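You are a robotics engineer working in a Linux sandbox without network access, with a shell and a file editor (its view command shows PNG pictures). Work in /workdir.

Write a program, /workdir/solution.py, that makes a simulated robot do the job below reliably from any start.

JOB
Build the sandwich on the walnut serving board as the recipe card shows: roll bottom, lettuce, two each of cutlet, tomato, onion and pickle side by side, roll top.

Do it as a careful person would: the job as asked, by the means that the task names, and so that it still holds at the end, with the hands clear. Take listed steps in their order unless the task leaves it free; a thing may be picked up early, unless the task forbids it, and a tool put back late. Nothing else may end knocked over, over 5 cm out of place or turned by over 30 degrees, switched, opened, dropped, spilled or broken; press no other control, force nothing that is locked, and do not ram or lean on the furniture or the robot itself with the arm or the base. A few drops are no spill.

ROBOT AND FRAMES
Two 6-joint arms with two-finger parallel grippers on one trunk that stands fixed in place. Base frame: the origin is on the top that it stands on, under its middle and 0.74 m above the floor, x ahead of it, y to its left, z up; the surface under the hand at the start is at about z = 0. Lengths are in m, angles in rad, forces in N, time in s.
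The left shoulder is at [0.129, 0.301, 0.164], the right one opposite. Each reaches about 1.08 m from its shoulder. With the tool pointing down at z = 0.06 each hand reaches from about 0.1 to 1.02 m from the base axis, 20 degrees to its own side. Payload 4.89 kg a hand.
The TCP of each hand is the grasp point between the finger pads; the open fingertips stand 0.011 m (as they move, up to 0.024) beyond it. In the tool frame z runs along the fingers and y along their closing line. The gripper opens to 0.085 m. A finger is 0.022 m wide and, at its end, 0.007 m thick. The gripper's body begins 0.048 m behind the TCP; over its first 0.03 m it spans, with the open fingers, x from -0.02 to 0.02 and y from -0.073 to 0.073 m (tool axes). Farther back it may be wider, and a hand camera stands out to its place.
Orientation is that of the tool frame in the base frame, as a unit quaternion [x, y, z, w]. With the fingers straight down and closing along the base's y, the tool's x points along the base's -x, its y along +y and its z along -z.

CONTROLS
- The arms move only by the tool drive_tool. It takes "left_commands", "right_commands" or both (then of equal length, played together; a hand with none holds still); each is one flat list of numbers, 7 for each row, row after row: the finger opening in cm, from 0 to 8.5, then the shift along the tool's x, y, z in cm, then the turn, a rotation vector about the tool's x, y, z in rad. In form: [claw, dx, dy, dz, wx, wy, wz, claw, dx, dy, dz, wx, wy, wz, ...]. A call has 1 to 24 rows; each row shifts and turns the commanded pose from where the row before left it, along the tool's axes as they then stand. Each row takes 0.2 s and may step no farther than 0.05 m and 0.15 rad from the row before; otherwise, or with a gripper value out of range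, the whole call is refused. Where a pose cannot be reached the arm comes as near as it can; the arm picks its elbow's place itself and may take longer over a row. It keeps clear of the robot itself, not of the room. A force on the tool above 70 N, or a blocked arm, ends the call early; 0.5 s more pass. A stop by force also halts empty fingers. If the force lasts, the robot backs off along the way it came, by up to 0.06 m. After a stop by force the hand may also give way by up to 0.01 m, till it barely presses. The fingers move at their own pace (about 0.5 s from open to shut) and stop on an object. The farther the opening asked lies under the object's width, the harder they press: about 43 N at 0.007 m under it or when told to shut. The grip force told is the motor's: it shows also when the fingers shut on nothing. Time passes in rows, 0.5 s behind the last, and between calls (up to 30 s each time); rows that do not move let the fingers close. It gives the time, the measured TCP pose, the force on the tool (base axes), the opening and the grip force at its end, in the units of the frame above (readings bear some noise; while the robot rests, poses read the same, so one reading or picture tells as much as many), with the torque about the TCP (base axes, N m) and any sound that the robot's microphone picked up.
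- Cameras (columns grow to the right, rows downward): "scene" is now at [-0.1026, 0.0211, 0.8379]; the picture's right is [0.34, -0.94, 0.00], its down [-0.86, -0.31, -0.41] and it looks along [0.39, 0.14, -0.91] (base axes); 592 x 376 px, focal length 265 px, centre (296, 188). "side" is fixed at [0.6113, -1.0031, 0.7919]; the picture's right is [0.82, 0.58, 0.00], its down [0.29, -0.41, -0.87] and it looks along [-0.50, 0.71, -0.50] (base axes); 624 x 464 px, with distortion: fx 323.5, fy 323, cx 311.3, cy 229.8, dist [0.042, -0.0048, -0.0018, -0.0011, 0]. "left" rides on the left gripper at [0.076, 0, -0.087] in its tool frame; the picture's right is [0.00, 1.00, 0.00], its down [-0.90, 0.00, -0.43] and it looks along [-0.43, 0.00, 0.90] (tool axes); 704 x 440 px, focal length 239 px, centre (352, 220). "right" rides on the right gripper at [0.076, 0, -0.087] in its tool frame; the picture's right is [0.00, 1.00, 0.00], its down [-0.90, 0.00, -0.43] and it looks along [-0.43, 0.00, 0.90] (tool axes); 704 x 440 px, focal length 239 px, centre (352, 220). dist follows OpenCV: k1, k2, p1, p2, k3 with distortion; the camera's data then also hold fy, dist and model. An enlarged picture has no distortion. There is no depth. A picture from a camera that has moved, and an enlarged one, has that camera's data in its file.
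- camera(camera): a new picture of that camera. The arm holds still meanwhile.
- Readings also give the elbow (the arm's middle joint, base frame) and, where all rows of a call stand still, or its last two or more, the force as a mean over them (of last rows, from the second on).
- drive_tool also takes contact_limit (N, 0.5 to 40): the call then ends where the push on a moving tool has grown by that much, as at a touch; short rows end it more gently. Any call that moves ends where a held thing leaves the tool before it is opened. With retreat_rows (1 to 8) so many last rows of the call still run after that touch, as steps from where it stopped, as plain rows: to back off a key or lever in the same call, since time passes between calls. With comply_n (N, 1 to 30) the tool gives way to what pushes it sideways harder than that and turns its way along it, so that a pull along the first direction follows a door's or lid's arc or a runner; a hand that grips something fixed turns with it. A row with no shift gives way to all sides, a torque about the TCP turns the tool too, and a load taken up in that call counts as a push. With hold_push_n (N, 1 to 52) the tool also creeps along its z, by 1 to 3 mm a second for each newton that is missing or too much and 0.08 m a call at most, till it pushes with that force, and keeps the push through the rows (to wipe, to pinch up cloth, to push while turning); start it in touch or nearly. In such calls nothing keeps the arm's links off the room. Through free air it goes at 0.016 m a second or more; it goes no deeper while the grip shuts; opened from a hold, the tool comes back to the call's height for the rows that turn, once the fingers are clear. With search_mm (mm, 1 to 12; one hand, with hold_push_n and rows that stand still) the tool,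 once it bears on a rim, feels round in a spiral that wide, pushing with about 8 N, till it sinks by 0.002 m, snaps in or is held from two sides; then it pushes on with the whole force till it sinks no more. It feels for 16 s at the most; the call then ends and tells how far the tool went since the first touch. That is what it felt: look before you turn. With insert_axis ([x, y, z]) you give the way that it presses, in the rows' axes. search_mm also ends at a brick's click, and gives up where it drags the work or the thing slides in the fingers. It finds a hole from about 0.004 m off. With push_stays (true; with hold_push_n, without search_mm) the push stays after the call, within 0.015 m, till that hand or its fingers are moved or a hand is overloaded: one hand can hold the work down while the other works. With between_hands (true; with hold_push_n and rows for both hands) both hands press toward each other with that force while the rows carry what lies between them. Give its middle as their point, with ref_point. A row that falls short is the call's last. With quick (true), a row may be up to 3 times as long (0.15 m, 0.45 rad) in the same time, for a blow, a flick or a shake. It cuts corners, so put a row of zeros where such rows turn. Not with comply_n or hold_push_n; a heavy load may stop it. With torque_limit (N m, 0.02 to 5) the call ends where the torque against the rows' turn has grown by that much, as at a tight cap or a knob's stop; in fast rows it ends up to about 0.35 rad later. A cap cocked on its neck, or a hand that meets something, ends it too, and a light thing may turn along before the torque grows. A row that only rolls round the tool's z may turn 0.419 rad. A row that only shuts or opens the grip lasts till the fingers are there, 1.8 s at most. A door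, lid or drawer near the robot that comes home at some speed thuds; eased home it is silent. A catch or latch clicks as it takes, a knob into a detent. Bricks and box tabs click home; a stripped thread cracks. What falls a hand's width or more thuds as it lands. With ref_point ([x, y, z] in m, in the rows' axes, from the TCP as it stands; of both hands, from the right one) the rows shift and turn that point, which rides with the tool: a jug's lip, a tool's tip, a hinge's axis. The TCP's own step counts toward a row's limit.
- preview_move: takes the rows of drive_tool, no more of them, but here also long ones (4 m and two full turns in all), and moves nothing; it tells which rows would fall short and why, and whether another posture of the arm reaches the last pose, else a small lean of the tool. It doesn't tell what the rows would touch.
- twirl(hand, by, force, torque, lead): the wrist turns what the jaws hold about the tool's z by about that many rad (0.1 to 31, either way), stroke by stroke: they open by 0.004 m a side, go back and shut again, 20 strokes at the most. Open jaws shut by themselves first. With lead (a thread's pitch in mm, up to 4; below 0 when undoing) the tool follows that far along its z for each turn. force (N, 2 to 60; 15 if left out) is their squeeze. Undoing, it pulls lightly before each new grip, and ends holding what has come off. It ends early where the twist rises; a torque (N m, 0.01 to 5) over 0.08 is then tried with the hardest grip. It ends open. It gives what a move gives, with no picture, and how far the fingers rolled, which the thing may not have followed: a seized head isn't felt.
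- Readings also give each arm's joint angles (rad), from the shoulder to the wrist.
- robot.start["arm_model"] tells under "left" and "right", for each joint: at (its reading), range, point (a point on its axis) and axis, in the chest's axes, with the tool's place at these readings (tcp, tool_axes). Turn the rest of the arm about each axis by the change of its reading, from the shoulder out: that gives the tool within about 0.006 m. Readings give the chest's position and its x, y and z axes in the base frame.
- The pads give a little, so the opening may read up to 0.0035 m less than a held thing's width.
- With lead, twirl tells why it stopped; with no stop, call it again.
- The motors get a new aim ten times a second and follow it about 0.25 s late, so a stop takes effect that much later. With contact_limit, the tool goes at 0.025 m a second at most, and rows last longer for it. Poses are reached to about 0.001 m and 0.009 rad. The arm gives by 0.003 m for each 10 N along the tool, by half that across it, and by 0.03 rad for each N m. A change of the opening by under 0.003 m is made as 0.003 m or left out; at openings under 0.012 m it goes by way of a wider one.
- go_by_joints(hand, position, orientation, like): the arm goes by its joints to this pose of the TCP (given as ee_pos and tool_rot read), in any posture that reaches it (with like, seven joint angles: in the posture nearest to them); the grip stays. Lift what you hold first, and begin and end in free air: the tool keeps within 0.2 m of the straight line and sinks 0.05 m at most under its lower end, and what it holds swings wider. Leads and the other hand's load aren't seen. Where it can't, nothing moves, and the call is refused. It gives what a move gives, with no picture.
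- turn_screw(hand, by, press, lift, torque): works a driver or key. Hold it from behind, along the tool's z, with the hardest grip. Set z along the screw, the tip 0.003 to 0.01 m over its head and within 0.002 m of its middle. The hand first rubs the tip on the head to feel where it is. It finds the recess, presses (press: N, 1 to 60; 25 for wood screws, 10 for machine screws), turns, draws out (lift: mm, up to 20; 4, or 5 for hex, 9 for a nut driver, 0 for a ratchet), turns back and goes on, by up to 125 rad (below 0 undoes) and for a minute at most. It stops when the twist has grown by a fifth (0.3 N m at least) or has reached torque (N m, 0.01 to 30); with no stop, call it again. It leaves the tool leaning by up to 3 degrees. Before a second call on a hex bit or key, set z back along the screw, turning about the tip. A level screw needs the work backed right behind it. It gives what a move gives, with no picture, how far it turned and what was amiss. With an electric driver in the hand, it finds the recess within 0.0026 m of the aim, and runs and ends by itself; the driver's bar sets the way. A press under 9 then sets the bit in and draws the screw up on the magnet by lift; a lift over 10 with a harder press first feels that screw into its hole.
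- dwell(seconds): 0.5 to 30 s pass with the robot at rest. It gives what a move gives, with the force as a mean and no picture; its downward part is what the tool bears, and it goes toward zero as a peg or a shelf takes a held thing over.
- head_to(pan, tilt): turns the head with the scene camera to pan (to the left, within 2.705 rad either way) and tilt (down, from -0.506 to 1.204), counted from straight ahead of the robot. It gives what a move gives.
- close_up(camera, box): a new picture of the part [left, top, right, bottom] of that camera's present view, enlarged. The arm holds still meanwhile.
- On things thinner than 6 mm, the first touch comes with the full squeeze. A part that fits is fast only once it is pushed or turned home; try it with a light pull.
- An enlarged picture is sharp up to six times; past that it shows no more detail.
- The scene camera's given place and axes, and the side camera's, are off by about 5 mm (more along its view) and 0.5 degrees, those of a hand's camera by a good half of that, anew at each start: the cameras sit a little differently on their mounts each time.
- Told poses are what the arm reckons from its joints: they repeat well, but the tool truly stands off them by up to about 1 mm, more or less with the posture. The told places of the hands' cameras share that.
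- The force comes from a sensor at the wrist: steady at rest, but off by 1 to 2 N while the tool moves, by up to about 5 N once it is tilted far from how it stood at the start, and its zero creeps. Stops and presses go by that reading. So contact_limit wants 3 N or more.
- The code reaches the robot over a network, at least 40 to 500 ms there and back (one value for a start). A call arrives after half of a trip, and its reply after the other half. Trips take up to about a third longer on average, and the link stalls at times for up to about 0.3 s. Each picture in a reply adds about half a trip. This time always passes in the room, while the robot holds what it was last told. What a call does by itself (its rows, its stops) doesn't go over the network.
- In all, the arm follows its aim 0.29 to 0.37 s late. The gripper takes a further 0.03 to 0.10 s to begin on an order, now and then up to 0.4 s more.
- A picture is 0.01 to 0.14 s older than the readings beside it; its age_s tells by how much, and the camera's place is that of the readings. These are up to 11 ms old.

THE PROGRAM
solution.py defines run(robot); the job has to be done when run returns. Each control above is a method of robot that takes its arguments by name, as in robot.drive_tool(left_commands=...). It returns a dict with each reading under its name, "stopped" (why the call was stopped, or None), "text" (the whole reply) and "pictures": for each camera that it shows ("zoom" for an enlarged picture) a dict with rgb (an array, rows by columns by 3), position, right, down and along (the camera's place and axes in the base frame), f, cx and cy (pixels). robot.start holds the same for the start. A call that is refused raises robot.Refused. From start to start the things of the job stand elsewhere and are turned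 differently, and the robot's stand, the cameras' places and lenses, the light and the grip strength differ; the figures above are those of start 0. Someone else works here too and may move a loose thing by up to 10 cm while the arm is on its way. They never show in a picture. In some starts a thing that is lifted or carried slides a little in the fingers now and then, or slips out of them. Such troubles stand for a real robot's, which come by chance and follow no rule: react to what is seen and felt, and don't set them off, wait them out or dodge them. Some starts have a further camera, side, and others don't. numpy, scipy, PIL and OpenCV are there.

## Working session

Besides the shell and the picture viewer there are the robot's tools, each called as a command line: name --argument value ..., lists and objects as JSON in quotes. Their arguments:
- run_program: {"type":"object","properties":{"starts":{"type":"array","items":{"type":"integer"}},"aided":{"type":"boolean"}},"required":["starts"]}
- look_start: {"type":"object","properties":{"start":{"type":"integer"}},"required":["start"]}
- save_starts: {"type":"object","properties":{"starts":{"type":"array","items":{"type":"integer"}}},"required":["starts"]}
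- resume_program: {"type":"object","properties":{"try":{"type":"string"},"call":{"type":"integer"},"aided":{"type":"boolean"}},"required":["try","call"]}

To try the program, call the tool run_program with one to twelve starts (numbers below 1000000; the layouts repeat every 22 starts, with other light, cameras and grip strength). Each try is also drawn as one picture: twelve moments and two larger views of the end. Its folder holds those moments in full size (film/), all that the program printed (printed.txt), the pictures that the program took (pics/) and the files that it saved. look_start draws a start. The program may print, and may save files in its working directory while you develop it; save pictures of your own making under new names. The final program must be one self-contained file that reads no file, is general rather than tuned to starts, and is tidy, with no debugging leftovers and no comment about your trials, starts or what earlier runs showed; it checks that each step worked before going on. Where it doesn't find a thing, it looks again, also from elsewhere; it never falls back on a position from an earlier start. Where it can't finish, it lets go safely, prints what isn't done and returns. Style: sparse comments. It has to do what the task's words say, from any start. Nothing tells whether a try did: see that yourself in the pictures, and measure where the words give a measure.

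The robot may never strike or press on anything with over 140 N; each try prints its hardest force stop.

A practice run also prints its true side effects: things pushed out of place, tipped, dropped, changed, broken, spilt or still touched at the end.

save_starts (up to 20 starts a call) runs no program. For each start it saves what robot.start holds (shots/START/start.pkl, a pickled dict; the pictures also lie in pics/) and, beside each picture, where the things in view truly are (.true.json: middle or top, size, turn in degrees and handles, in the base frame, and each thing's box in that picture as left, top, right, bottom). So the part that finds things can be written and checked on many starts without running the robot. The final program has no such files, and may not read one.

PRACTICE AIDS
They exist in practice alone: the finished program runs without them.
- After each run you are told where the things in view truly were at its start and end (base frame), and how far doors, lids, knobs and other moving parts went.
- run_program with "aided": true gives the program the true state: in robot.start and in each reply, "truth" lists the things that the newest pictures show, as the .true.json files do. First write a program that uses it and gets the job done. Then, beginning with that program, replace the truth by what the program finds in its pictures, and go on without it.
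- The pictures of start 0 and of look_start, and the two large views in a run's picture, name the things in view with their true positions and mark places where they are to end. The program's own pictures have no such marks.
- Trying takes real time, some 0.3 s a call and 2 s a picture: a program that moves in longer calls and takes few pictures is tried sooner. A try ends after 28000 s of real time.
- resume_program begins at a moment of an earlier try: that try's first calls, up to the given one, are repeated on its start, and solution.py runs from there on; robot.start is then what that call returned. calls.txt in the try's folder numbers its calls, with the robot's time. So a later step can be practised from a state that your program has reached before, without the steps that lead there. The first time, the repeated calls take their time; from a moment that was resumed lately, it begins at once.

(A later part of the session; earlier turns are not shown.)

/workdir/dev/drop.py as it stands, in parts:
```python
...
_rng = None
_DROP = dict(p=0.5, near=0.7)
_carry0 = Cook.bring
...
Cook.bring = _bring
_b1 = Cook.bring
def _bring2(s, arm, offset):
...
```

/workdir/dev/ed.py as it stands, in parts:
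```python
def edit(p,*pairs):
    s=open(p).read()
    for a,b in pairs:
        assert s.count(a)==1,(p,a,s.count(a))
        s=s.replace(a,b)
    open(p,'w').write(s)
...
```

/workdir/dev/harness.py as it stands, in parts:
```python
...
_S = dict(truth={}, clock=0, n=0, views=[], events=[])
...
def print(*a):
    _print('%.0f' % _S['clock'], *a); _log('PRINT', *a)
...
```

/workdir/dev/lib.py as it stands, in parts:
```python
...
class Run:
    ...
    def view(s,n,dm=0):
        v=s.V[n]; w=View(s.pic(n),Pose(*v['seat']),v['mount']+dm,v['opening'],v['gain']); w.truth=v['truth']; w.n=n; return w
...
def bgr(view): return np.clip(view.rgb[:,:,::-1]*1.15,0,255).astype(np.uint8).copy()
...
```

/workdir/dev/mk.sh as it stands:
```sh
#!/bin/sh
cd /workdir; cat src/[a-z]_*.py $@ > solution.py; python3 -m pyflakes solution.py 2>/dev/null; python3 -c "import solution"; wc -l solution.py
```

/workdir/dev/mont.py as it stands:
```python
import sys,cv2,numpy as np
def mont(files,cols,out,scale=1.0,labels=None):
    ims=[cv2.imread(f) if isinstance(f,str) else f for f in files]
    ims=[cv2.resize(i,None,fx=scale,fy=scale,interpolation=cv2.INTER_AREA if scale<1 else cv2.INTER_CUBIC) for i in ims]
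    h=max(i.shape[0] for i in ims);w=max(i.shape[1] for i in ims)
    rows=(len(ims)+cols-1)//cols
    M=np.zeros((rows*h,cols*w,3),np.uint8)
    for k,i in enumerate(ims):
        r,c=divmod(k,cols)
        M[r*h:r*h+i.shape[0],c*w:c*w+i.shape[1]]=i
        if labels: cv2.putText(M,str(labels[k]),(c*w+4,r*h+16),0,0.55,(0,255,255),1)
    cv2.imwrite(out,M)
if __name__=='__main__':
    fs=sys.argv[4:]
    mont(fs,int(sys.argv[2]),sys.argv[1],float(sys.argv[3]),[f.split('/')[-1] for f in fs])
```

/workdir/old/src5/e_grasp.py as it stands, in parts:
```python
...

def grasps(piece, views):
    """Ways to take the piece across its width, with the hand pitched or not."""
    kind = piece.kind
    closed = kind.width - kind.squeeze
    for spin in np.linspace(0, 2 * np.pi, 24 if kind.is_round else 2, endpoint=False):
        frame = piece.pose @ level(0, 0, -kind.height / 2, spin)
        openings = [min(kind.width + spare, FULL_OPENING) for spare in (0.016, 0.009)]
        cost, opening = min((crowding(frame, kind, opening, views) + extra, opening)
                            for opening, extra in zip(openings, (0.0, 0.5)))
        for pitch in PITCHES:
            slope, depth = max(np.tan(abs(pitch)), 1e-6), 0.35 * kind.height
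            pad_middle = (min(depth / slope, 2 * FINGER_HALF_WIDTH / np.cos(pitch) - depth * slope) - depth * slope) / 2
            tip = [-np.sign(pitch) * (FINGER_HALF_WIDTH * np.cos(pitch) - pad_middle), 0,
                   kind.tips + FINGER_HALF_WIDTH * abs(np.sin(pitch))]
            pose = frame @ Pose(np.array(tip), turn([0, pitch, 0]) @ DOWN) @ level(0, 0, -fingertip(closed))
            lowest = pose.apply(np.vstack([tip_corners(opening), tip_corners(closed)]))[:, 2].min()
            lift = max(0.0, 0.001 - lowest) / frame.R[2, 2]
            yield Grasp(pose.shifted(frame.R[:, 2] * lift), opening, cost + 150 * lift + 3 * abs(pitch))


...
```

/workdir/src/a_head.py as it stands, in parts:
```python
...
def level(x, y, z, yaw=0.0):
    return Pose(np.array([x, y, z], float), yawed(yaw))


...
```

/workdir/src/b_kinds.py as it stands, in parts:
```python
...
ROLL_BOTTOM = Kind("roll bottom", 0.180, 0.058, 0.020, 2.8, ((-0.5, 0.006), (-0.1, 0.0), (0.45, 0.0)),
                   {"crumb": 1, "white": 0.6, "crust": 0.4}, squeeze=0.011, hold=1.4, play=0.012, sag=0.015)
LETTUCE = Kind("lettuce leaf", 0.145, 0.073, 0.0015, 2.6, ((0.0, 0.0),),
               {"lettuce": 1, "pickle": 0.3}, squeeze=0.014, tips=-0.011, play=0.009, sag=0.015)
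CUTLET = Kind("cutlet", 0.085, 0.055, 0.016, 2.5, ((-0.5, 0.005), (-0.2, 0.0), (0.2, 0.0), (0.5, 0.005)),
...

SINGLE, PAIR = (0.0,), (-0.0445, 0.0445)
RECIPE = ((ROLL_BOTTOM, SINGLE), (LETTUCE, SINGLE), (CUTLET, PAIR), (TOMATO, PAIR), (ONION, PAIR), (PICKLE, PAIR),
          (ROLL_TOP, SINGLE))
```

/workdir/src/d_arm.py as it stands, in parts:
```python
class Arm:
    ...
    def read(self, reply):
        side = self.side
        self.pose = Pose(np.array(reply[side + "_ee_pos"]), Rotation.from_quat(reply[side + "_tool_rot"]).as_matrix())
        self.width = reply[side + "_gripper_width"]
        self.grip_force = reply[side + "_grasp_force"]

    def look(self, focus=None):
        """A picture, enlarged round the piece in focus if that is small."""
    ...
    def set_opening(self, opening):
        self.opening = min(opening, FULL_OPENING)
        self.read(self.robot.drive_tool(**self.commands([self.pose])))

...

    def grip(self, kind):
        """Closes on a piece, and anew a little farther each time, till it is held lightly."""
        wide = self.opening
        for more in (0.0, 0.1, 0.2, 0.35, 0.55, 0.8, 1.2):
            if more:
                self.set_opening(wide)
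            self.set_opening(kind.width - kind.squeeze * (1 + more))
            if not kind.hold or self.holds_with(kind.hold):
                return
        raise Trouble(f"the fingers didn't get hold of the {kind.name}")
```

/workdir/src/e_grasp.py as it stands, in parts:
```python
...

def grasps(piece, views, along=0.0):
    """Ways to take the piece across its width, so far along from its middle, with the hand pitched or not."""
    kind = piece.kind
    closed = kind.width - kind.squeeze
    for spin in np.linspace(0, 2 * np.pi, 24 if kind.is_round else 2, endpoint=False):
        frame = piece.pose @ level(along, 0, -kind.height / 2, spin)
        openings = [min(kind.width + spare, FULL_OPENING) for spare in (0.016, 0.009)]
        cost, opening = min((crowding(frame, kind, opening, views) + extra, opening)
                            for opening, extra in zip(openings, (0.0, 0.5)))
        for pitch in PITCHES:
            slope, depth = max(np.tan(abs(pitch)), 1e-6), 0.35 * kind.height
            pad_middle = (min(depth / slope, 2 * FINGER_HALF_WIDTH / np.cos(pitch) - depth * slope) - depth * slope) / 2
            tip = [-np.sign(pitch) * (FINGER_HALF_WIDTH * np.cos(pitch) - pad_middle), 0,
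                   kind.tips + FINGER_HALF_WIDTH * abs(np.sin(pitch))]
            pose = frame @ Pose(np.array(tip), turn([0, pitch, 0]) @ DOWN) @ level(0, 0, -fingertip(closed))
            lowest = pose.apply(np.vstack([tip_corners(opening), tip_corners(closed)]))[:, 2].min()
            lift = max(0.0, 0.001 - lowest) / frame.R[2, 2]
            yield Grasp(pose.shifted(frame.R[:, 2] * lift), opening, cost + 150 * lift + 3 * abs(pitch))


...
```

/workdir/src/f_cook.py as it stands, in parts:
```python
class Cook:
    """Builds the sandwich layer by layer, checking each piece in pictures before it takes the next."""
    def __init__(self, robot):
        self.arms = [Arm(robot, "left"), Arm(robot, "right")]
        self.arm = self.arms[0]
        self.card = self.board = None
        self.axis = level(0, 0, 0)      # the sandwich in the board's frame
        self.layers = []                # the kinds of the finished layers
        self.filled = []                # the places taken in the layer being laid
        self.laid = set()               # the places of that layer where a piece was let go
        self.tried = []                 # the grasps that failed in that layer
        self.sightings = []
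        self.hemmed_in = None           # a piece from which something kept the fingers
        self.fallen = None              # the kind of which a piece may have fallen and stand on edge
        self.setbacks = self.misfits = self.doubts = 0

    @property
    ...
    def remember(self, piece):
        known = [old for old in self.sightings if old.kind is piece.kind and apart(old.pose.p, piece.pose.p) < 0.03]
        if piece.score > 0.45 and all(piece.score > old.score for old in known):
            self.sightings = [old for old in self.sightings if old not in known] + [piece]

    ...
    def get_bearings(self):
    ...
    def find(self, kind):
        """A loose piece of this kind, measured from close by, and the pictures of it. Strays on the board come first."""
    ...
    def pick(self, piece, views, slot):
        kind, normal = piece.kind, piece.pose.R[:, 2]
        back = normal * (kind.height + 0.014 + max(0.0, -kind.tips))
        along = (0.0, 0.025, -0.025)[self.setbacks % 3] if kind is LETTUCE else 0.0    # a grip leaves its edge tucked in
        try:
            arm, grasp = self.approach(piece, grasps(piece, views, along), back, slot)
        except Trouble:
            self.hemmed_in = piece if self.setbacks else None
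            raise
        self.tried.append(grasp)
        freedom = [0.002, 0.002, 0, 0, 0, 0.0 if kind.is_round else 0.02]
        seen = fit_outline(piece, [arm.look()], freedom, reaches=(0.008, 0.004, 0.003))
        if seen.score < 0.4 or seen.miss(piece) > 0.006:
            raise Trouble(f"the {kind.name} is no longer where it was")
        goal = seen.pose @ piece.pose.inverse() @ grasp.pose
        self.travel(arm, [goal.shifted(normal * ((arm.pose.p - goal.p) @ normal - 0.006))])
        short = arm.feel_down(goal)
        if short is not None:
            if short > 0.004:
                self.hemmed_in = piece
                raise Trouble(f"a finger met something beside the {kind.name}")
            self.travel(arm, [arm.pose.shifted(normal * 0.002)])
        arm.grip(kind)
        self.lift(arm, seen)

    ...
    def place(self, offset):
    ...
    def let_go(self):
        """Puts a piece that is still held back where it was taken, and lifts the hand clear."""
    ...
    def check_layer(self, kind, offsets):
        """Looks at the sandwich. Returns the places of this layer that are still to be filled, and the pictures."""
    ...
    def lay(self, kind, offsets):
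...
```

```bash
cd /workdir; grep -n "in inspect.*lettuce\|push\|feel" runs/034_start8/log.txt | cut -c1-150; python3 -c "
import sys; sys.path.insert(0,'dev')
from lib import *
R=Run('/workdir/runs/034_start8'); print(sorted(R.V))
ims=[bgr(R.view(n))[90:400,200:500] for n in (17,18,19,25,26,27) if n in R.V]
R=Run('/workdir/runs/031_start8'); ims+=[bgr(R.view(20))[90:400,200:500]]
mont(ims,4,'/workdir/dev/m1.png',1.1,list(range(len(ims))))"
```

```text
13: 200.1    measure in inspect [14, 16] lettuce leaf [ 460. -114.   19.] yaw 88 tilt 0.0 q 0.92 | err [0.1 0.3 0. ]
16: 206.8    feel_down touch 6.4 off [-0.1  0.2  6.4]
18: 213.6   push: clock: 213.6 | left_ee_pos: [0.4602, -0.114, 0.046] | left_tool_rot: [0.723, 0.691, 0.002, 0.001] | left_ft_force: [0.3, 0.7, 2.4] |
30: 228.8    measure in inspect [24, 22] lettuce leaf [ 459. -112.   28.] yaw 88 tilt 0.0 q 0.52 | err [-0.   1.1  6.3]
32: 236.4    feel_down touch None off [ 0.1 -0.2  0.5]
34: 244.6   push: clock: 244.6 | left_ee_pos: [0.4589, -0.1124, 0.0458] | left_tool_rot: [0.721, 0.693, 0.001, 0.001] | left_ft_force: [-0.5, 0.2, 4.5
[3, 4, 5, 6, 7, 8, 9, 10, 11, 12, 13, 14, 15, 16, 17, 18, 19, 20, 21, 22, 23, 24, 25, 26, 27, 28, 29]
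```

View /workdir/dev/m1.png

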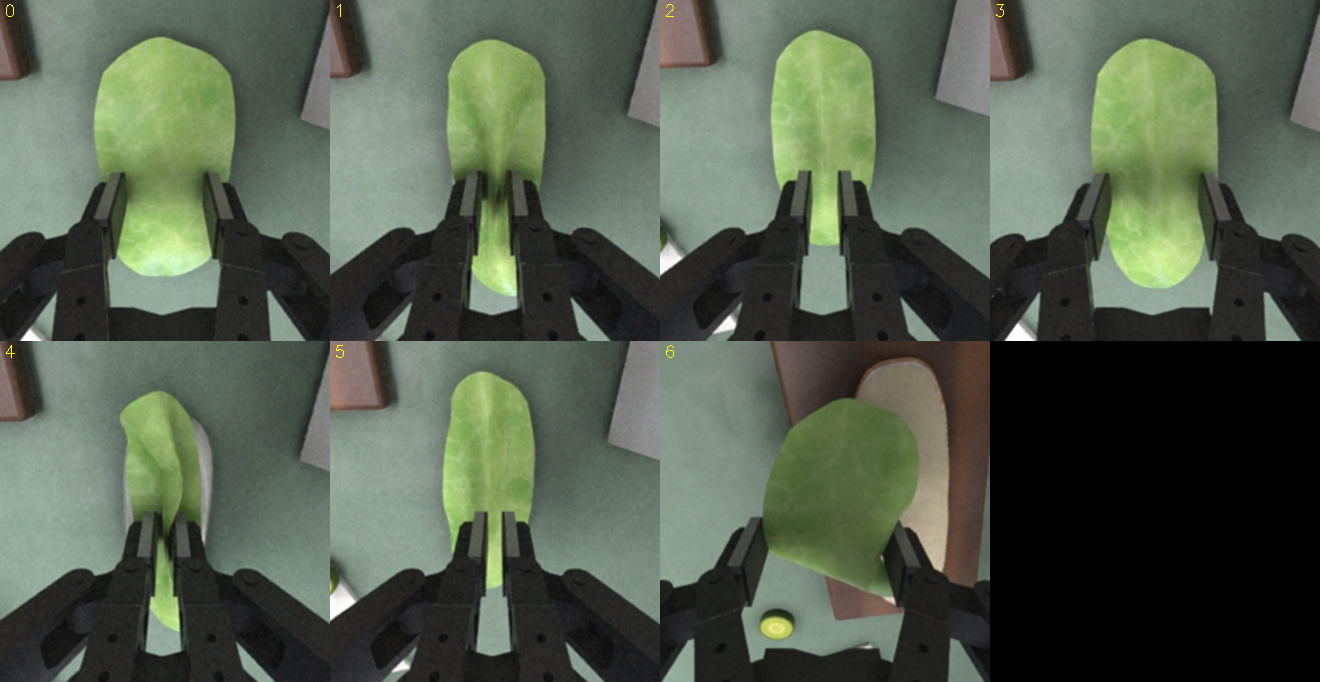

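```bash
cd /workdir; cat > dev/t12.py <<'EOF'
import sys; sys.path.insert(0,'/workdir/dev')
from lib import *
ims=[];names=[]
for d in sorted(sum([glob.glob('/workdir/runs/'+a+'_*') for a in sys.argv[1:]],[])):
    R=Run(d)
    n=[e['views'][0] for e in R.events if e['who']=='pick' and e['r'][0]=='lettuce leaf']
    if not n: continue
    v=R.view(n[0]+1); ims.append(bgr(v)[100:380,240:470]); names.append(d.split('start')[1])
mont(ims,8,'/workdir/dev/m1.png',0.8,names)
EOF
python3 dev/t12.py 030 031
```

```text
(no output)
```

View /workdir/dev/m1.png

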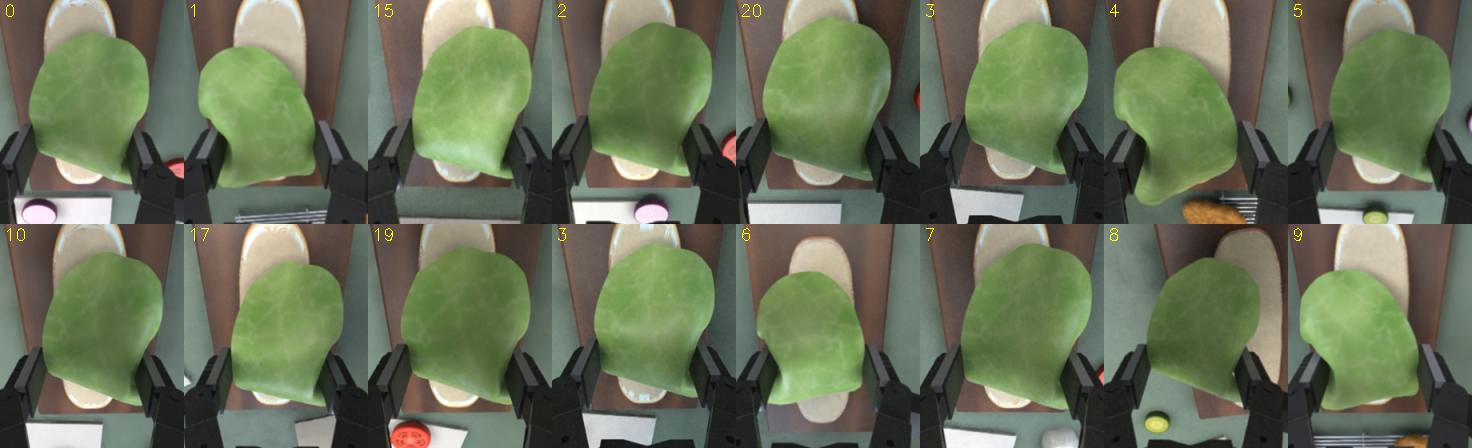

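```bash
cd /workdir; cat > dev/exp9.py <<'EOF'

def _exp(robot):
    c = Cook(robot); c.get_bearings(); c.lay(ROLL_BOTTOM, SINGLE)
    slot = c.slot(LETTUCE, 0.0)
    for sq, tips in ((0.021, -0.009), (0.025, -0.006), (0.03, -0.003)):
        leaf, views = c.find(LETTUCE)
        object.__setattr__(LETTUCE, 'squeeze', sq); object.__setattr__(LETTUCE, 'tips', tips)
        try:
            c.pick(leaf, views, slot); c.arm.look()
            print(sq, c.arm.width, c.arm.grip_force, [(t['name'], t['centre']) for t in _S['truth'] if 'lettuce' in t['name'] or 'dish' in t['name']])
            c.place(0.0); print(c.check_layer(LETTUCE, SINGLE)[0]); return
        except Trouble as t:
            print(t); c.let_go(); c.remember(leaf)
_real_run = _exp
EOF
dev/mk.sh dev/harness.py dev/exp9.py; rm -f log.txt; grep -h -A1 "in check_layer.*lettuce" runs/01[7-9]*/log.txt runs/02*/log.txt runs/03[01]*/log.txt | grep -o "empty \[\] misses \[.*" | tr -d '[]a-z' | sort -n | tr '\n' ' '; grep -h -B3 -A12 "relish dish" shots/1/pics/000_side.true.json shots/1/pics/000_scene.true.json | tr -d ' \n' | cut -c1-700
```

```text
1485 solution.py
   2.1    2.2    2.2    2.3    2.5    2.7    3.0    3.0    3.0    3.2    3.2    3.2    3.5    3.6    3.6    3.6    3.7    3.8    3.8    3.9    4.0    4.0    4.0    4.1    4.2    4.3    4.3    4.4    4.5    4.7    4.9    5.1    5.3    5.4 {"time_s":0.0,"things":[{"name":"rollbottom","centre":[0.251,0.513,0.01],"size":[0.18,0.058,0.02],"yaw":2.0,"tilt":0,"foot_top_z":[0.0,0.02],"box":[417,226,450,234]},{"name":"lettuceleaf","centre":[0.487,-0.191,0.019],"corners":[[0.484,-0.259,0.016],[0.534,-0.145,0.017],[0.481,-0.126,0.017],[0.445,-0.245,0.017]],"top_z":0.021,"own_corners":[[0.481,-0.126,0.017],[0.442,-0.235,0.018],[0.493,-0.254,0.018],[0.534,-0.145,0.017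]],"lies_open":1.0,"box":[457,282,486,300]},{"name":"friedcutlet","centre":[0.212,0.226,0.021],"size":[0.054,0.085,0.016],"yaw":-111.0,"tilt":0,"foot_top_z":[0.013,0.029],"box":[408,238,425,245]},{"name":"friedcutlet","centre":[0.478,0.216,0.008],"size":[0.054,0.085,0.016],"
```

resume_program --try "031_start8" --call 88 --aided true

```text
start 8: the program ran to its end; ended at 237 s after 54 calls; force stops 0; side effects: none; picture: runs/035_start8/film.png
truly, at the start (base frame, m): roll bottom middle [0.305, 0.554, 0.01], turned 112.0 degrees; lettuce leaf middle [0.46, -0.114, 0.019], its own corners [[0.436, -0.054, 0.017], [0.429, -0.169, 0.018], [0.483, -0.173, 0.018], [0.492, -0.057, 0.017]], 100% lying open; fried cutlet middle [0.285, 0.255, 0.021], turned -96.0 degrees; fried cutlet middle [0.395, 0.255, 0.021], turned -87.0 degrees; tomato slice middle [0.202, -0.154, 0.011], turned -119.0 degrees; tomato slice middle [0.462, 0.128, 0.005], turned 98.0 degrees; red onion slice middle [0.299, -0.415, 0.005], turned 50.0 degrees; red onion slice middle [0.408, -0.372, 0.005], turned -123.0 degrees; pickle chip middle [0.206, -0.059, 0.005], turned -48.0 degrees; pickle chip middle [0.306, -0.19, 0.011], turned 36.0 degrees; roll top middle [0.383, 0.385, 0.013], turned -178.0 degrees; walnut serving board middle [0.334, 0.07, 0.008], turned -91.0 degrees; recipe card middle [0.647, 0.117, 0.133], turned -95.0 degrees; small draining rack middle [0.34, 0.255, 0.007], turned -90.0 degrees
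truly, at the end (base frame, m): roll bottom middle [0.334, 0.072, 0.026], turned 89.0 degrees; lettuce leaf middle [0.346, 0.067, 0.036], its own corners [[0.322, 0.128, 0.037], [0.315, 0.012, 0.037], [0.369, 0.009, 0.037], [0.378, 0.124, 0.033]], 100% lying open; fried cutlet middle [0.285, 0.255, 0.021], turned -96.0 degrees; fried cutlet middle [0.395, 0.255, 0.021], turned -87.0 degrees; tomato slice middle [0.202, -0.154, 0.011], turned -119.0 degrees; tomato slice middle [0.462, 0.128, 0.005], turned 98.0 degrees; red onion slice middle [0.299, -0.415, 0.005], turned 50.0 degrees; red onion slice middle [0.408, -0.372, 0.005], turned -123.0 degrees; pickle chip middle [0.206, -0.059, 0.005], turned -48.0 degrees; pickle chip middle [0.306, -0.19, 0.011], turned 36.0 degrees; roll top middle [0.383, 0.385, 0.013], turned -178.0 degrees; walnut serving board middle [0.334, 0.07, 0.008], turned -91.0 degrees; small draining rack middle [0.34, 0.255, 0.007], turned -90.0 degrees; upturned relish dish middle [0.46, -0.114, 0.01], turned -94.0 degrees; recipe card middle [0.647, 0.117, 0.133], turned -95.0 degrees; white prep mat middle [0.246, -0.241, 0.003], turned -73.0 degrees
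218 0.021 0.0523 0.1 [('lettuce leaf', [0.463, -0.116, 0.039]), ('upturned relish dish', [0.46, -0.114, 0.01])]
237 [0.0]
```

```bash
cd /workdir; cat > /tmp/e5.py <<'EOF'
exec(open('dev/ed.py').read())
edit('src/e_grasp.py',
('''def grasps(piece, views, along=0.0):
    """Ways to take the piece across its width, so far along from its middle, with the hand pitched or not."""
''','''def grasps(piece, views):
    """Ways to take the piece across its width, with the hand pitched or not."""
'''),
("level(along, 0, -kind.height / 2, spin)","level(0, 0, -kind.height / 2, spin)"))
edit('src/f_cook.py',
('''        along = (0.0, 0.025, -0.025)[self.setbacks % 3] if kind is LETTUCE else 0.0    # a grip leaves its edge tucked in
''',''),
("grasps(piece, views, along)","grasps(piece, views)"),
('''        arm.grip(kind)
''','''        arm.grip(kind, BENT_EDGE if kind is LETTUCE and self.leaf_is_bent else 0.0)
        self.leaf_is_bent |= kind is LETTUCE
'''),
('''        self.setbacks = self.misfits = self.doubts = 0
''','''        self.leaf_is_bent = False
        self.setbacks = self.misfits = self.doubts = 0
'''))
edit('src/d_arm.py',
("def grip(self, kind):","def grip(self, kind, narrower=0.0):"),
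("self.set_opening(kind.width - kind.squeeze * (1 + more))","self.set_opening(kind.width - narrower - kind.squeeze * (1 + more))"))
edit('src/b_kinds.py',("tips=-0.011, play=0.009","tips=-0.011, play=0.014"),
("\nSINGLE, PAIR =","BENT_EDGE = 0.0065      # how much narrower a leaf is once it has been gripped\n\nSINGLE, PAIR ="))
s=open('dev/drop.py').read(); open('dev/drop.py','w').write(s[:s.index('_b1 = Cook.bring')].replace("near=0.7","near=0.5"))
EOF
python3 /tmp/e5.py; dev/mk.sh dev/harness.py dev/drop.py; rm -f log.txt
```

```text
1500 solution.py
```

run_program --starts '[10,11,12,13,14,16,18,21]' --aided true

```text
start 10: the program ran to its end; ended at 608 s after 431 calls; force stops 0; side effects: none; picture: runs/036_start10/film.png
truly, at the start (base frame, m): roll bottom middle [0.361, 0.528, 0.01], turned 35.0 degrees; lettuce leaf middle [0.46, -0.179, 0.019], its own corners [[0.432, -0.12, 0.017], [0.432, -0.236, 0.018], [0.487, -0.236, 0.018], [0.489, -0.12, 0.017]], 100% lying open; fried cutlet middle [0.252, 0.201, 0.021], turned 150.0 degrees; fried cutlet middle [0.409, 0.255, 0.021], turned 99.0 degrees; tomato slice middle [0.156, 0.076, 0.005], turned -133.0 degrees; tomato slice middle [0.156, -0.024, 0.005], turned -59.0 degrees; red onion slice middle [0.237, -0.284, 0.011], turned -87.0 degrees; red onion slice middle [0.31, -0.185, 0.011], turned 36.0 degrees; pickle chip middle [0.059, -0.093, 0.005], turned 84.0 degrees; pickle chip middle [0.117, -0.236, 0.005], turned 44.0 degrees; roll top middle [0.312, 0.356, 0.013], turned -5.0 degrees; walnut serving board middle [0.334, 0.05, 0.008], turned -86.0 degrees; recipe card middle [0.63, 0.004, 0.133], turned -81.0 degrees; white prep mat middle [0.276, -0.219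, 0.003], turned -89.0 degrees
truly, at the end (base frame, m): roll bottom middle [0.334, 0.049, 0.026], turned -89.0 degrees; lettuce leaf middle [0.333, 0.047, 0.037], its own corners [[0.301, 0.104, 0.038], [0.31, -0.011, 0.037], [0.364, -0.008, 0.038], [0.358, 0.108, 0.037]], 100% lying open; fried cutlet middle [0.333, 0.093, 0.045], turned 180.0 degrees; fried cutlet middle [0.334, 0.004, 0.045], turned 2.0 degrees; tomato slice middle [0.331, 0.094, 0.058], turned -155.0 degrees; tomato slice middle [0.334, 0.005, 0.058], turned -81.0 degrees; red onion slice middle [0.332, 0.093, 0.067], turned 4.0 degrees; red onion slice middle [0.333, 0.005, 0.067], turned 82.0 degrees; pickle chip middle [0.332, 0.092, 0.076], turned 109.0 degrees; pickle chip middle [0.333, 0.005, 0.076], turned 91.0 degrees; roll top middle [0.333, 0.048, 0.091]; walnut serving board middle [0.334, 0.05, 0.008], turned -86.0 degrees
187 Trying again: TEST drop of the cutlet.
275 Trying again: the tomato slice is no longer where it was.
348 Trying again: TEST drop of the onion slice.
466 Trying again: TEST drop of the pickle chip.
608 The sandwich is built.

start 11: the program ran to its end; ended at 853 s after 724 calls; force stops 0; side effects: none; picture: runs/036_start11/film.png
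truly, at the start (base frame, m): roll bottom middle [0.289, 0.562, 0.01], turned -2.0 degrees; lettuce leaf middle [0.429, -0.174, 0.019], its own corners [[0.402, -0.115, 0.017], [0.401, -0.231, 0.018], [0.455, -0.232, 0.018], [0.459, -0.116, 0.017]], 100% lying open; fried cutlet middle [0.215, 0.223, 0.021], turned 24.0 degrees; fried cutlet middle [0.345, 0.26, 0.021], turned -121.0 degrees; tomato slice middle [0.27, -0.297, 0.011], turned -84.0 degrees; tomato slice middle [0.223, -0.064, 0.005], turned 95.0 degrees; red onion slice middle [0.092, -0.18, 0.005], turned 12.0 degrees; red onion slice middle [0.233, 0.023, 0.005], turned -142.0 degrees; pickle chip middle [0.422, -0.392, 0.005], turned -54.0 degrees; pickle chip middle [0.255, -0.381, 0.005], turned -175.0 degrees; roll top middle [0.42, 0.389, 0.013], turned 28.0 degrees; walnut serving board middle [0.349, 0.043, 0.008], turned -90.0 degrees; recipe card middle [0.63, 0.109, 0.133], turned -89.0 degrees; upturned relish dish middle [0.429, -0.174, 0.01], turned -91.0 degrees; white prep mat middle [0.29, -0.225, 0.003], turned -90.0 degrees; small draining rack middle [0.274, 0.25, 0.007], turned -88.0 degrees
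truly, at the end (base frame, m): roll bottom middle [0.348, 0.043, 0.026], turned -92.0 degrees; lettuce leaf middle [0.347, 0.047, 0.037], its own corners [[0.319, 0.106, 0.038], [0.32, -0.01, 0.037], [0.375, -0.01, 0.038], [0.376, 0.106, 0.037]], 100% lying open; fried cutlet middle [0.35, 0.087, 0.045], turned -1.0 degrees; fried cutlet middle [0.347, -0.002, 0.045], turned -180.0 degrees; tomato slice middle [0.348, -0.003, 0.058], turned -60.0 degrees; tomato slice middle [0.35, 0.087, 0.058], turned 139.0 degrees; red onion slice middle [0.35, 0.087, 0.067], turned 10.0 degrees; red onion slice middle [0.347, -0.004, 0.067], turned -39.0 degrees; pickle chip middle [0.349, 0.087, 0.076], turned -66.0 degrees; pickle chip middle [0.348, -0.002, 0.076], turned -67.0 degrees; roll top middle [0.348, 0.041, 0.091]; walnut serving board middle [0.35, 0.043, 0.008], turned -90.0 degrees
164 Trying again: TEST drop of the cutlet.
258 Trying again: the tomato slice is no longer where it was.
363 Trying again: TEST drop of the onion slice.
502 Trying again: TEST drop of the pickle chip.
550 Trying again: the pickle chip slipped from the fingers.
672 Trying again: the fingers didn't get hold of the pickle chip.
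705 Trying again: neither arm reaches the pickle chip.
757 Trying again: the pickle chip slipped from the fingers.
853 The sandwich is built.

start 12: the program ran to its end; ended at 993 s after 556 calls; force stops 0; side effects: none; picture: runs/036_start12/film.png
truly, at the start (base frame, m): roll bottom middle [0.271, 0.46, 0.01], turned 24.0 degrees; lettuce leaf middle [0.475, -0.206, 0.019], its own corners [[0.476, -0.141, 0.017], [0.425, -0.245, 0.018], [0.474, -0.269, 0.018], [0.526, -0.166, 0.017]], 100% lying open; fried cutlet middle [0.213, 0.201, 0.019], turned -38.0 degrees; fried cutlet middle [0.463, 0.156, 0.008], turned 12.0 degrees; tomato slice middle [0.231, -0.185, 0.011], turned 138.0 degrees; tomato slice middle [0.061, -0.246, 0.005], turned -50.0 degrees; red onion slice middle [0.212, -0.025, 0.005], turned 138.0 degrees; red onion slice middle [0.467, -0.368, 0.005], turned 164.0 degrees; pickle chip middle [0.368, -0.231, 0.011], turned 103.0 degrees; pickle chip middle [0.307, -0.231, 0.011], turned 154.0 degrees; roll top middle [0.268, 0.344, 0.013], turned 4.0 degrees; walnut serving board middle [0.35, 0.05, 0.008], turned -90.0 degrees; recipe card middle [0.64, 0.159, 0.133], turned -85.0 degrees; upturned relish dish middle [0.475, -0.206, 0.01], turned -116.0 degrees; white prep mat middle [0.313, -0.229, 0.003], turned -92.0 degrees; small draining rack middle [0.304, 0.242, 0.007], turned -95.0 degrees
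truly, at the end (base frame, m): roll bottom middle [0.35, 0.052, 0.026], turned -92.0 degrees; lettuce leaf middle [0.351, 0.054, 0.037], its own corners [[0.322, 0.112, 0.038], [0.325, -0.004, 0.037], [0.38, -0.002, 0.038], [0.378, 0.113, 0.037]], 100% lying open; fried cutlet middle [0.346, 0.008, 0.045], turned -1.0 degrees; fried cutlet middle [0.352, 0.096, 0.045], turned -1.0 degrees; tomato slice middle [0.351, 0.096, 0.058], turned -137.0 degrees; red onion slice middle [0.352, 0.097, 0.067], turned -107.0 degrees; roll top middle [0.351, 0.051, 0.091]; walnut serving board middle [0.35, 0.05, 0.008], turned -90.0 degrees
211 Trying again: the cutlet slipped from the fingers.
277 Trying again: the cutlet slipped from the fingers.
343 Trying again: the cutlet slipped from the fingers.
410 Trying again: the cutlet slipped from the fingers.
730 Trying again: the onion slice is no longer where it was.
871 Trying again: TEST drop of the pickle chip.
992 The sandwich is built.

start 13: the program ran to its end; ended at 580 s after 440 calls; force stops 0; side effects: none; picture: runs/036_start13/film.png
truly, at the start (base frame, m): roll bottom middle [0.318, 0.54, 0.01], turned -49.0 degrees; lettuce leaf middle [0.452, -0.192, 0.019], its own corners [[0.413, -0.14, 0.017], [0.437, -0.253, 0.018], [0.491, -0.242, 0.018], [0.468, -0.128, 0.017]], 100% lying open; fried cutlet middle [0.23, 0.247, 0.008], turned -64.0 degrees; fried cutlet middle [0.431, 0.223, 0.021], turned 179.0 degrees; tomato slice middle [0.239, -0.263, 0.011], turned -83.0 degrees; tomato slice middle [0.355, -0.213, 0.011], turned -32.0 degrees; red onion slice middle [0.138, -0.214, 0.005], turned -113.0 degrees; red onion slice middle [0.148, 0.001, 0.005], turned -161.0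 degrees; pickle chip middle [0.452, -0.323, 0.005], turned 49.0 degrees; pickle chip middle [0.261, -0.34, 0.01], turned 104.0 degrees; roll top middle [0.371, 0.379, 0.013], turned 11.0 degrees; walnut serving board middle [0.344, 0.037, 0.008], turned -85.0 degrees; recipe card middle [0.628, -0.056, 0.133], turned -86.0 degrees; small draining rack middle [0.387, 0.261, 0.007], turned -98.0 degrees; white prep mat middle [0.29, -0.225, 0.003], turned -90.0 degrees
truly, at the end (base frame, m): roll bottom middle [0.343, 0.036, 0.026], turned -86.0 degrees; lettuce leaf middle [0.341, 0.038, 0.037], its own corners [[0.307, 0.093, 0.038], [0.32, -0.022, 0.037], [0.375, -0.016, 0.037], [0.363, 0.099, 0.037]], 100% lying open; fried cutlet middle [0.34, 0.079, 0.045], turned -171.0 degrees; fried cutlet middle [0.348, -0.009, 0.045], turned -172.0 degrees; tomato slice middle [0.34, 0.078, 0.058], turned -9.0 degrees; tomato slice middle [0.348, -0.01, 0.058], turned 60.0 degrees; red onion slice middle [0.348, -0.01, 0.067], turned -23.0 degrees; red onion slice middle [0.341, 0.08, 0.067], turned -111.0 degrees; pickle chip middle [0.34, 0.081, 0.076], turned 142.0 degrees; pickle chip middle [0.346, -0.011, 0.076], turned -165.0 degrees; roll top middle [0.343, 0.034, 0.091]; walnut serving board middle [0.344, 0.037, 0.008], turned -85.0 degrees
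163 Trying again: TEST drop of the cutlet.
275 Trying again: TEST drop of the tomato slice.
373 Trying again: TEST drop of the onion slice.
580 The sandwich is built.

start 14: the program ran to its end; ended at 731 s after 461 calls; force stops 0; side effects: none; picture: runs/036_start14/film.png
truly, at the start (base frame, m): roll bottom middle [0.326, 0.43, 0.01], turned -8.0 degrees; lettuce leaf middle [0.465, -0.304, 0.019], its own corners [[0.447, -0.241, 0.017], [0.428, -0.355, 0.018], [0.481, -0.364, 0.018], [0.503, -0.251, 0.017]], 100% lying open; fried cutlet middle [0.21, 0.124, 0.017], turned 133.0 degrees; fried cutlet middle [0.409, 0.146, 0.021], turned -151.0 degrees; tomato slice middle [0.126, -0.169, 0.005], turned -94.0 degrees; tomato slice middle [0.24, -0.064, 0.005], turned -175.0 degrees; red onion slice middle [0.198, -0.326, 0.009], turned 169.0 degrees; red onion slice middle [0.434, -0.491, 0.005], turned 122.0 degrees; pickle chip middle [0.332, -0.339, 0.011], turned 154.0 degrees; pickle chip middle [0.486, -0.165, 0.005], turned 103.0 degrees; roll top middle [0.354, 0.273, 0.013], turned 5.0 degrees; walnut serving board middle [0.35, -0.05, 0.008], turned -90.0 degrees; recipe card middle [0.633, -0.038, 0.133], turned -94.0 degrees; upturned relish dish middle [0.464, -0.304, 0.01], turned -100.0 degrees; small draining rack middle [0.324, 0.165, 0.007], turned -90.0 degrees; white prep mat middle [0.29, -0.325, 0.003], turned -90.0 degrees
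truly, at the end (base frame, m): roll bottom middle [0.349, -0.049, 0.026], turned -91.0 degrees; lettuce leaf middle [0.349, -0.045, 0.037], its own corners [[0.319, 0.013, 0.038], [0.323, -0.103, 0.037], [0.378, -0.102, 0.038], [0.376, 0.014, 0.037]], 100% lying open; fried cutlet middle [0.347, -0.094, 0.045], turned 179.0 degrees; fried cutlet middle [0.348, -0.004, 0.045], turned -179.0 degrees; tomato slice middle [0.348, -0.004, 0.058], turned -5.0 degrees; red onion slice middle [0.348, -0.004, 0.067], turned -168.0 degrees; roll top middle [0.348, -0.051, 0.091]; walnut serving board middle [0.35, -0.05, 0.008], turned -90.0 degrees; fork cup middle [0.17, 1.025, 0.043], turned -90.0 degrees
299 Trying again: the tomato slice slipped from the fingers.
384 Trying again: TEST drop of the onion slice.
515 Trying again: TEST drop of the pickle chip.
548 Trying again: the pickle chip slipped from the fingers.
730 The sandwich is built.

start 16: the program ran to its end; ended at 629 s after 471 calls; force stops 0; side effects: none; picture: runs/036_start16/film.png
truly, at the start (base frame, m): roll bottom middle [0.254, 0.424, 0.01], turned 144.0 degrees; lettuce leaf middle [0.44, -0.277, 0.019], its own corners [[0.405, -0.222, 0.017], [0.42, -0.337, 0.018], [0.474, -0.33, 0.018], [0.461, -0.215, 0.017]], 100% lying open; fried cutlet middle [0.252, 0.151, 0.021], turned 50.0 degrees; fried cutlet middle [0.453, 0.13, 0.015], turned 129.0 degrees; tomato slice middle [0.142, -0.138, 0.005], turned 118.0 degrees; tomato slice middle [0.207, -0.021, 0.005], turned -172.0 degrees; red onion slice middle [0.383, -0.513, 0.005], turned 94.0 degrees; red onion slice middle [0.478, -0.111, 0.005], turned 128.0 degrees; pickle chip middle [0.26, -0.238,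 0.011], turned 171.0 degrees; roll top middle [0.333, 0.294, 0.013], turned 3.0 degrees; walnut serving board middle [0.328, -0.069, 0.008], turned -91.0 degrees; recipe card middle [0.639, -0.053, 0.133], turned -86.0 degrees; small draining rack middle [0.332, 0.158, 0.007], turned -99.0 degrees; white prep mat middle [0.29, -0.325, 0.003], turned -90.0 degrees
truly, at the end (base frame, m): roll bottom middle [0.329, -0.069, 0.026], turned 87.0 degrees; lettuce leaf middle [0.328, -0.07, 0.037], its own corners [[0.3, -0.011, 0.038], [0.3, -0.127, 0.037], [0.355, -0.127, 0.038], [0.356, -0.011, 0.037]], 100% lying open; fried cutlet middle [0.331, -0.023, 0.045], turned -1.0 degrees; fried cutlet middle [0.327, -0.112, 0.045], turned -2.0 degrees; tomato slice middle [0.331, -0.023, 0.058], turned -57.0 degrees; red onion slice middle [0.327, -0.112, 0.067], turned -118.0 degrees; roll top middle [0.329, -0.069, 0.091]; walnut serving board middle [0.328, -0.069, 0.008], turned -91.0 degrees; fork cup middle [0.17, 1.025, 0.043], turned -90.0 degrees
266 Trying again: TEST drop of the tomato slice.
329 Trying again: TEST drop of the onion slice.
438 Trying again: TEST drop of the pickle chip.
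497 Trying again: the pickle chip slipped from the fingers.
628 The sandwich is built.

start 18: the program ran to its end; ended at 493 s after 327 calls; force stops 0; side effects: none; picture: runs/036_start18/film.png
truly, at the start (base frame, m): roll bottom middle [0.287, 0.348, 0.01], turned 25.0 degrees; lettuce leaf middle [0.449, -0.333, 0.019], its own corners [[0.433, -0.27, 0.017], [0.411, -0.383, 0.018], [0.465, -0.394, 0.018], [0.488, -0.281, 0.017]], 100% lying open; fried cutlet middle [0.215, 0.074, 0.021], turned 5.0 degrees; fried cutlet middle [0.407, 0.124, 0.016], turned -92.0 degrees; tomato slice middle [0.07, -0.181, 0.005], turned -108.0 degrees; tomato slice middle [0.224, -0.06, 0.005], turned 111.0 degrees; red onion slice middle [0.435, -0.473, 0.005], turned -54.0 degrees; red onion slice middle [0.345, -0.306, 0.011], turned 82.0 degrees; pickle chip middle [0.211, -0.552, 0.005], turned -142.0 degrees; pickle chip middle [0.247, -0.16, 0.005], turned 119.0 degrees; roll top middle [0.304, 0.21, 0.013], turned 175.0 degrees; walnut serving board middle [0.367, -0.111, 0.008], turned -97.0 degrees; recipe card middle [0.64, -0.058, 0.133], turned -93.0 degrees; white prep mat middle [0.29, -0.375, 0.003], turned -90.0 degrees; small draining rack middle [0.29, 0.087, 0.007], turned -85.0 degrees
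truly, at the end (base frame, m): roll bottom middle [0.366, -0.111, 0.026], turned -99.0 degrees; lettuce leaf middle [0.366, -0.109, 0.037], its own corners [[0.345, -0.047, 0.038], [0.332, -0.163, 0.037], [0.386, -0.169, 0.038], [0.402, -0.054, 0.037]], 100% lying open; fried cutlet middle [0.373, -0.07, 0.045], turned -8.0 degrees; fried cutlet middle [0.419, -0.146, 0.024], turned -12.0 degrees; tomato slice middle [0.07, -0.181, 0.005], turned -108.0 degrees; tomato slice middle [0.224, -0.06, 0.005], turned 111.0 degrees; red onion slice middle [0.435, -0.473, 0.005], turned -54.0 degrees; red onion slice middle [0.345, -0.306, 0.011], turned 82.0 degrees; pickle chip middle [0.211, -0.552, 0.005], turned -142.0 degrees; pickle chip middle [0.247, -0.16, 0.005], turned 119.0 degrees; roll top middle [0.304, 0.21, 0.013], turned 175.0 degrees; walnut serving board middle [0.367, -0.111, 0.008], turned -97.0 degrees; fork cup middle [0.17, 0.975, 0.043], turned -90.0 degrees
194 Trying again: TEST drop of the cutlet.
245 Trying again: a finger met something beside the cutlet.
292 Trying again: a finger met something beside the cutlet.
338 Trying again: a finger met something beside the cutlet.
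402 Trying again: a finger met something beside the cutlet.
451 Trying again: a finger met something beside the cutlet.
485 Stopped: the cutlet couldn't be laid.
493 Not done: cutlet, tomato slice, onion slice, pickle chip, roll top.

start 21: the program ran to its end; ended at 759 s after 488 calls; force stops 0; side effects: none; picture: runs/036_start21/film.png
truly, at the start (base frame, m): roll bottom middle [0.362, 0.545, 0.01], turned 126.0 degrees; lettuce leaf middle [0.464, -0.29, 0.019], its own corners [[0.447, -0.227, 0.017], [0.426, -0.341, 0.018], [0.479, -0.352, 0.018], [0.503, -0.238, 0.017]], 100% lying open; fried cutlet middle [0.241, 0.212, 0.021], turned -145.0 degrees; fried cutlet middle [0.438, 0.218, 0.021], turned 160.0 degrees; tomato slice middle [0.112, -0.018, 0.005], turned 15.0 degrees; tomato slice middle [0.075, -0.245, 0.005], turned 162.0 degrees; red onion slice middle [0.388, -0.439, 0.005], turned 74.0 degrees; red onion slice middle [0.472, -0.026, 0.005], turned -2.0 degrees; pickle chip middle [0.233, -0.208, 0.011], turned -66.0 degrees; pickle chip middle [0.345, -0.17, 0.011], turned -23.0 degrees; roll top middle [0.287, 0.333, 0.013], turned 12.0 degrees; walnut serving board middle [0.333, 0.005, 0.008], turned -80.0 degrees; recipe card middle [0.647, -0.005, 0.133], turned -86.0 degrees; small draining rack middle [0.34, 0.205, 0.007], turned -90.0 degrees; white prep mat middle [0.29, -0.275, 0.003], turned -90.0 degrees
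truly, at the end (base frame, m): roll bottom middle [0.335, 0.002, 0.026], turned 99.0 degrees; lettuce leaf middle [0.336, 0.005, 0.037], its own corners [[0.296, 0.057, 0.038], [0.322, -0.057, 0.037], [0.375, -0.045, 0.038], [0.351, 0.069, 0.037]], 100% lying open; fried cutlet middle [0.326, 0.05, 0.045], turned -168.0 degrees; fried cutlet middle [0.342, -0.038, 0.045], turned -168.0 degrees; tomato slice middle [0.327, 0.049, 0.058], turned -88.0 degrees; red onion slice middle [0.327, 0.05, 0.067], turned 156.0 degrees; red onion slice middle [0.342, -0.039, 0.067], turned 55.0 degrees; pickle chip middle [0.326, 0.051, 0.076], turned -9.0 degrees; pickle chip middle [0.342, -0.038, 0.076], turned -14.0 degrees; roll top middle [0.334, 0.005, 0.091]; walnut serving board middle [0.333, 0.005, 0.008], turned -80.0 degrees; fork cup middle [0.17, 1.075, 0.043], turned -90.0 degrees
184 Trying again: TEST drop of the cutlet.
326 Trying again: TEST drop of the tomato slice.
454 Trying again: TEST drop of the onion slice.
578 Trying again: TEST drop of the pickle chip.
759 The sandwich is built.
```

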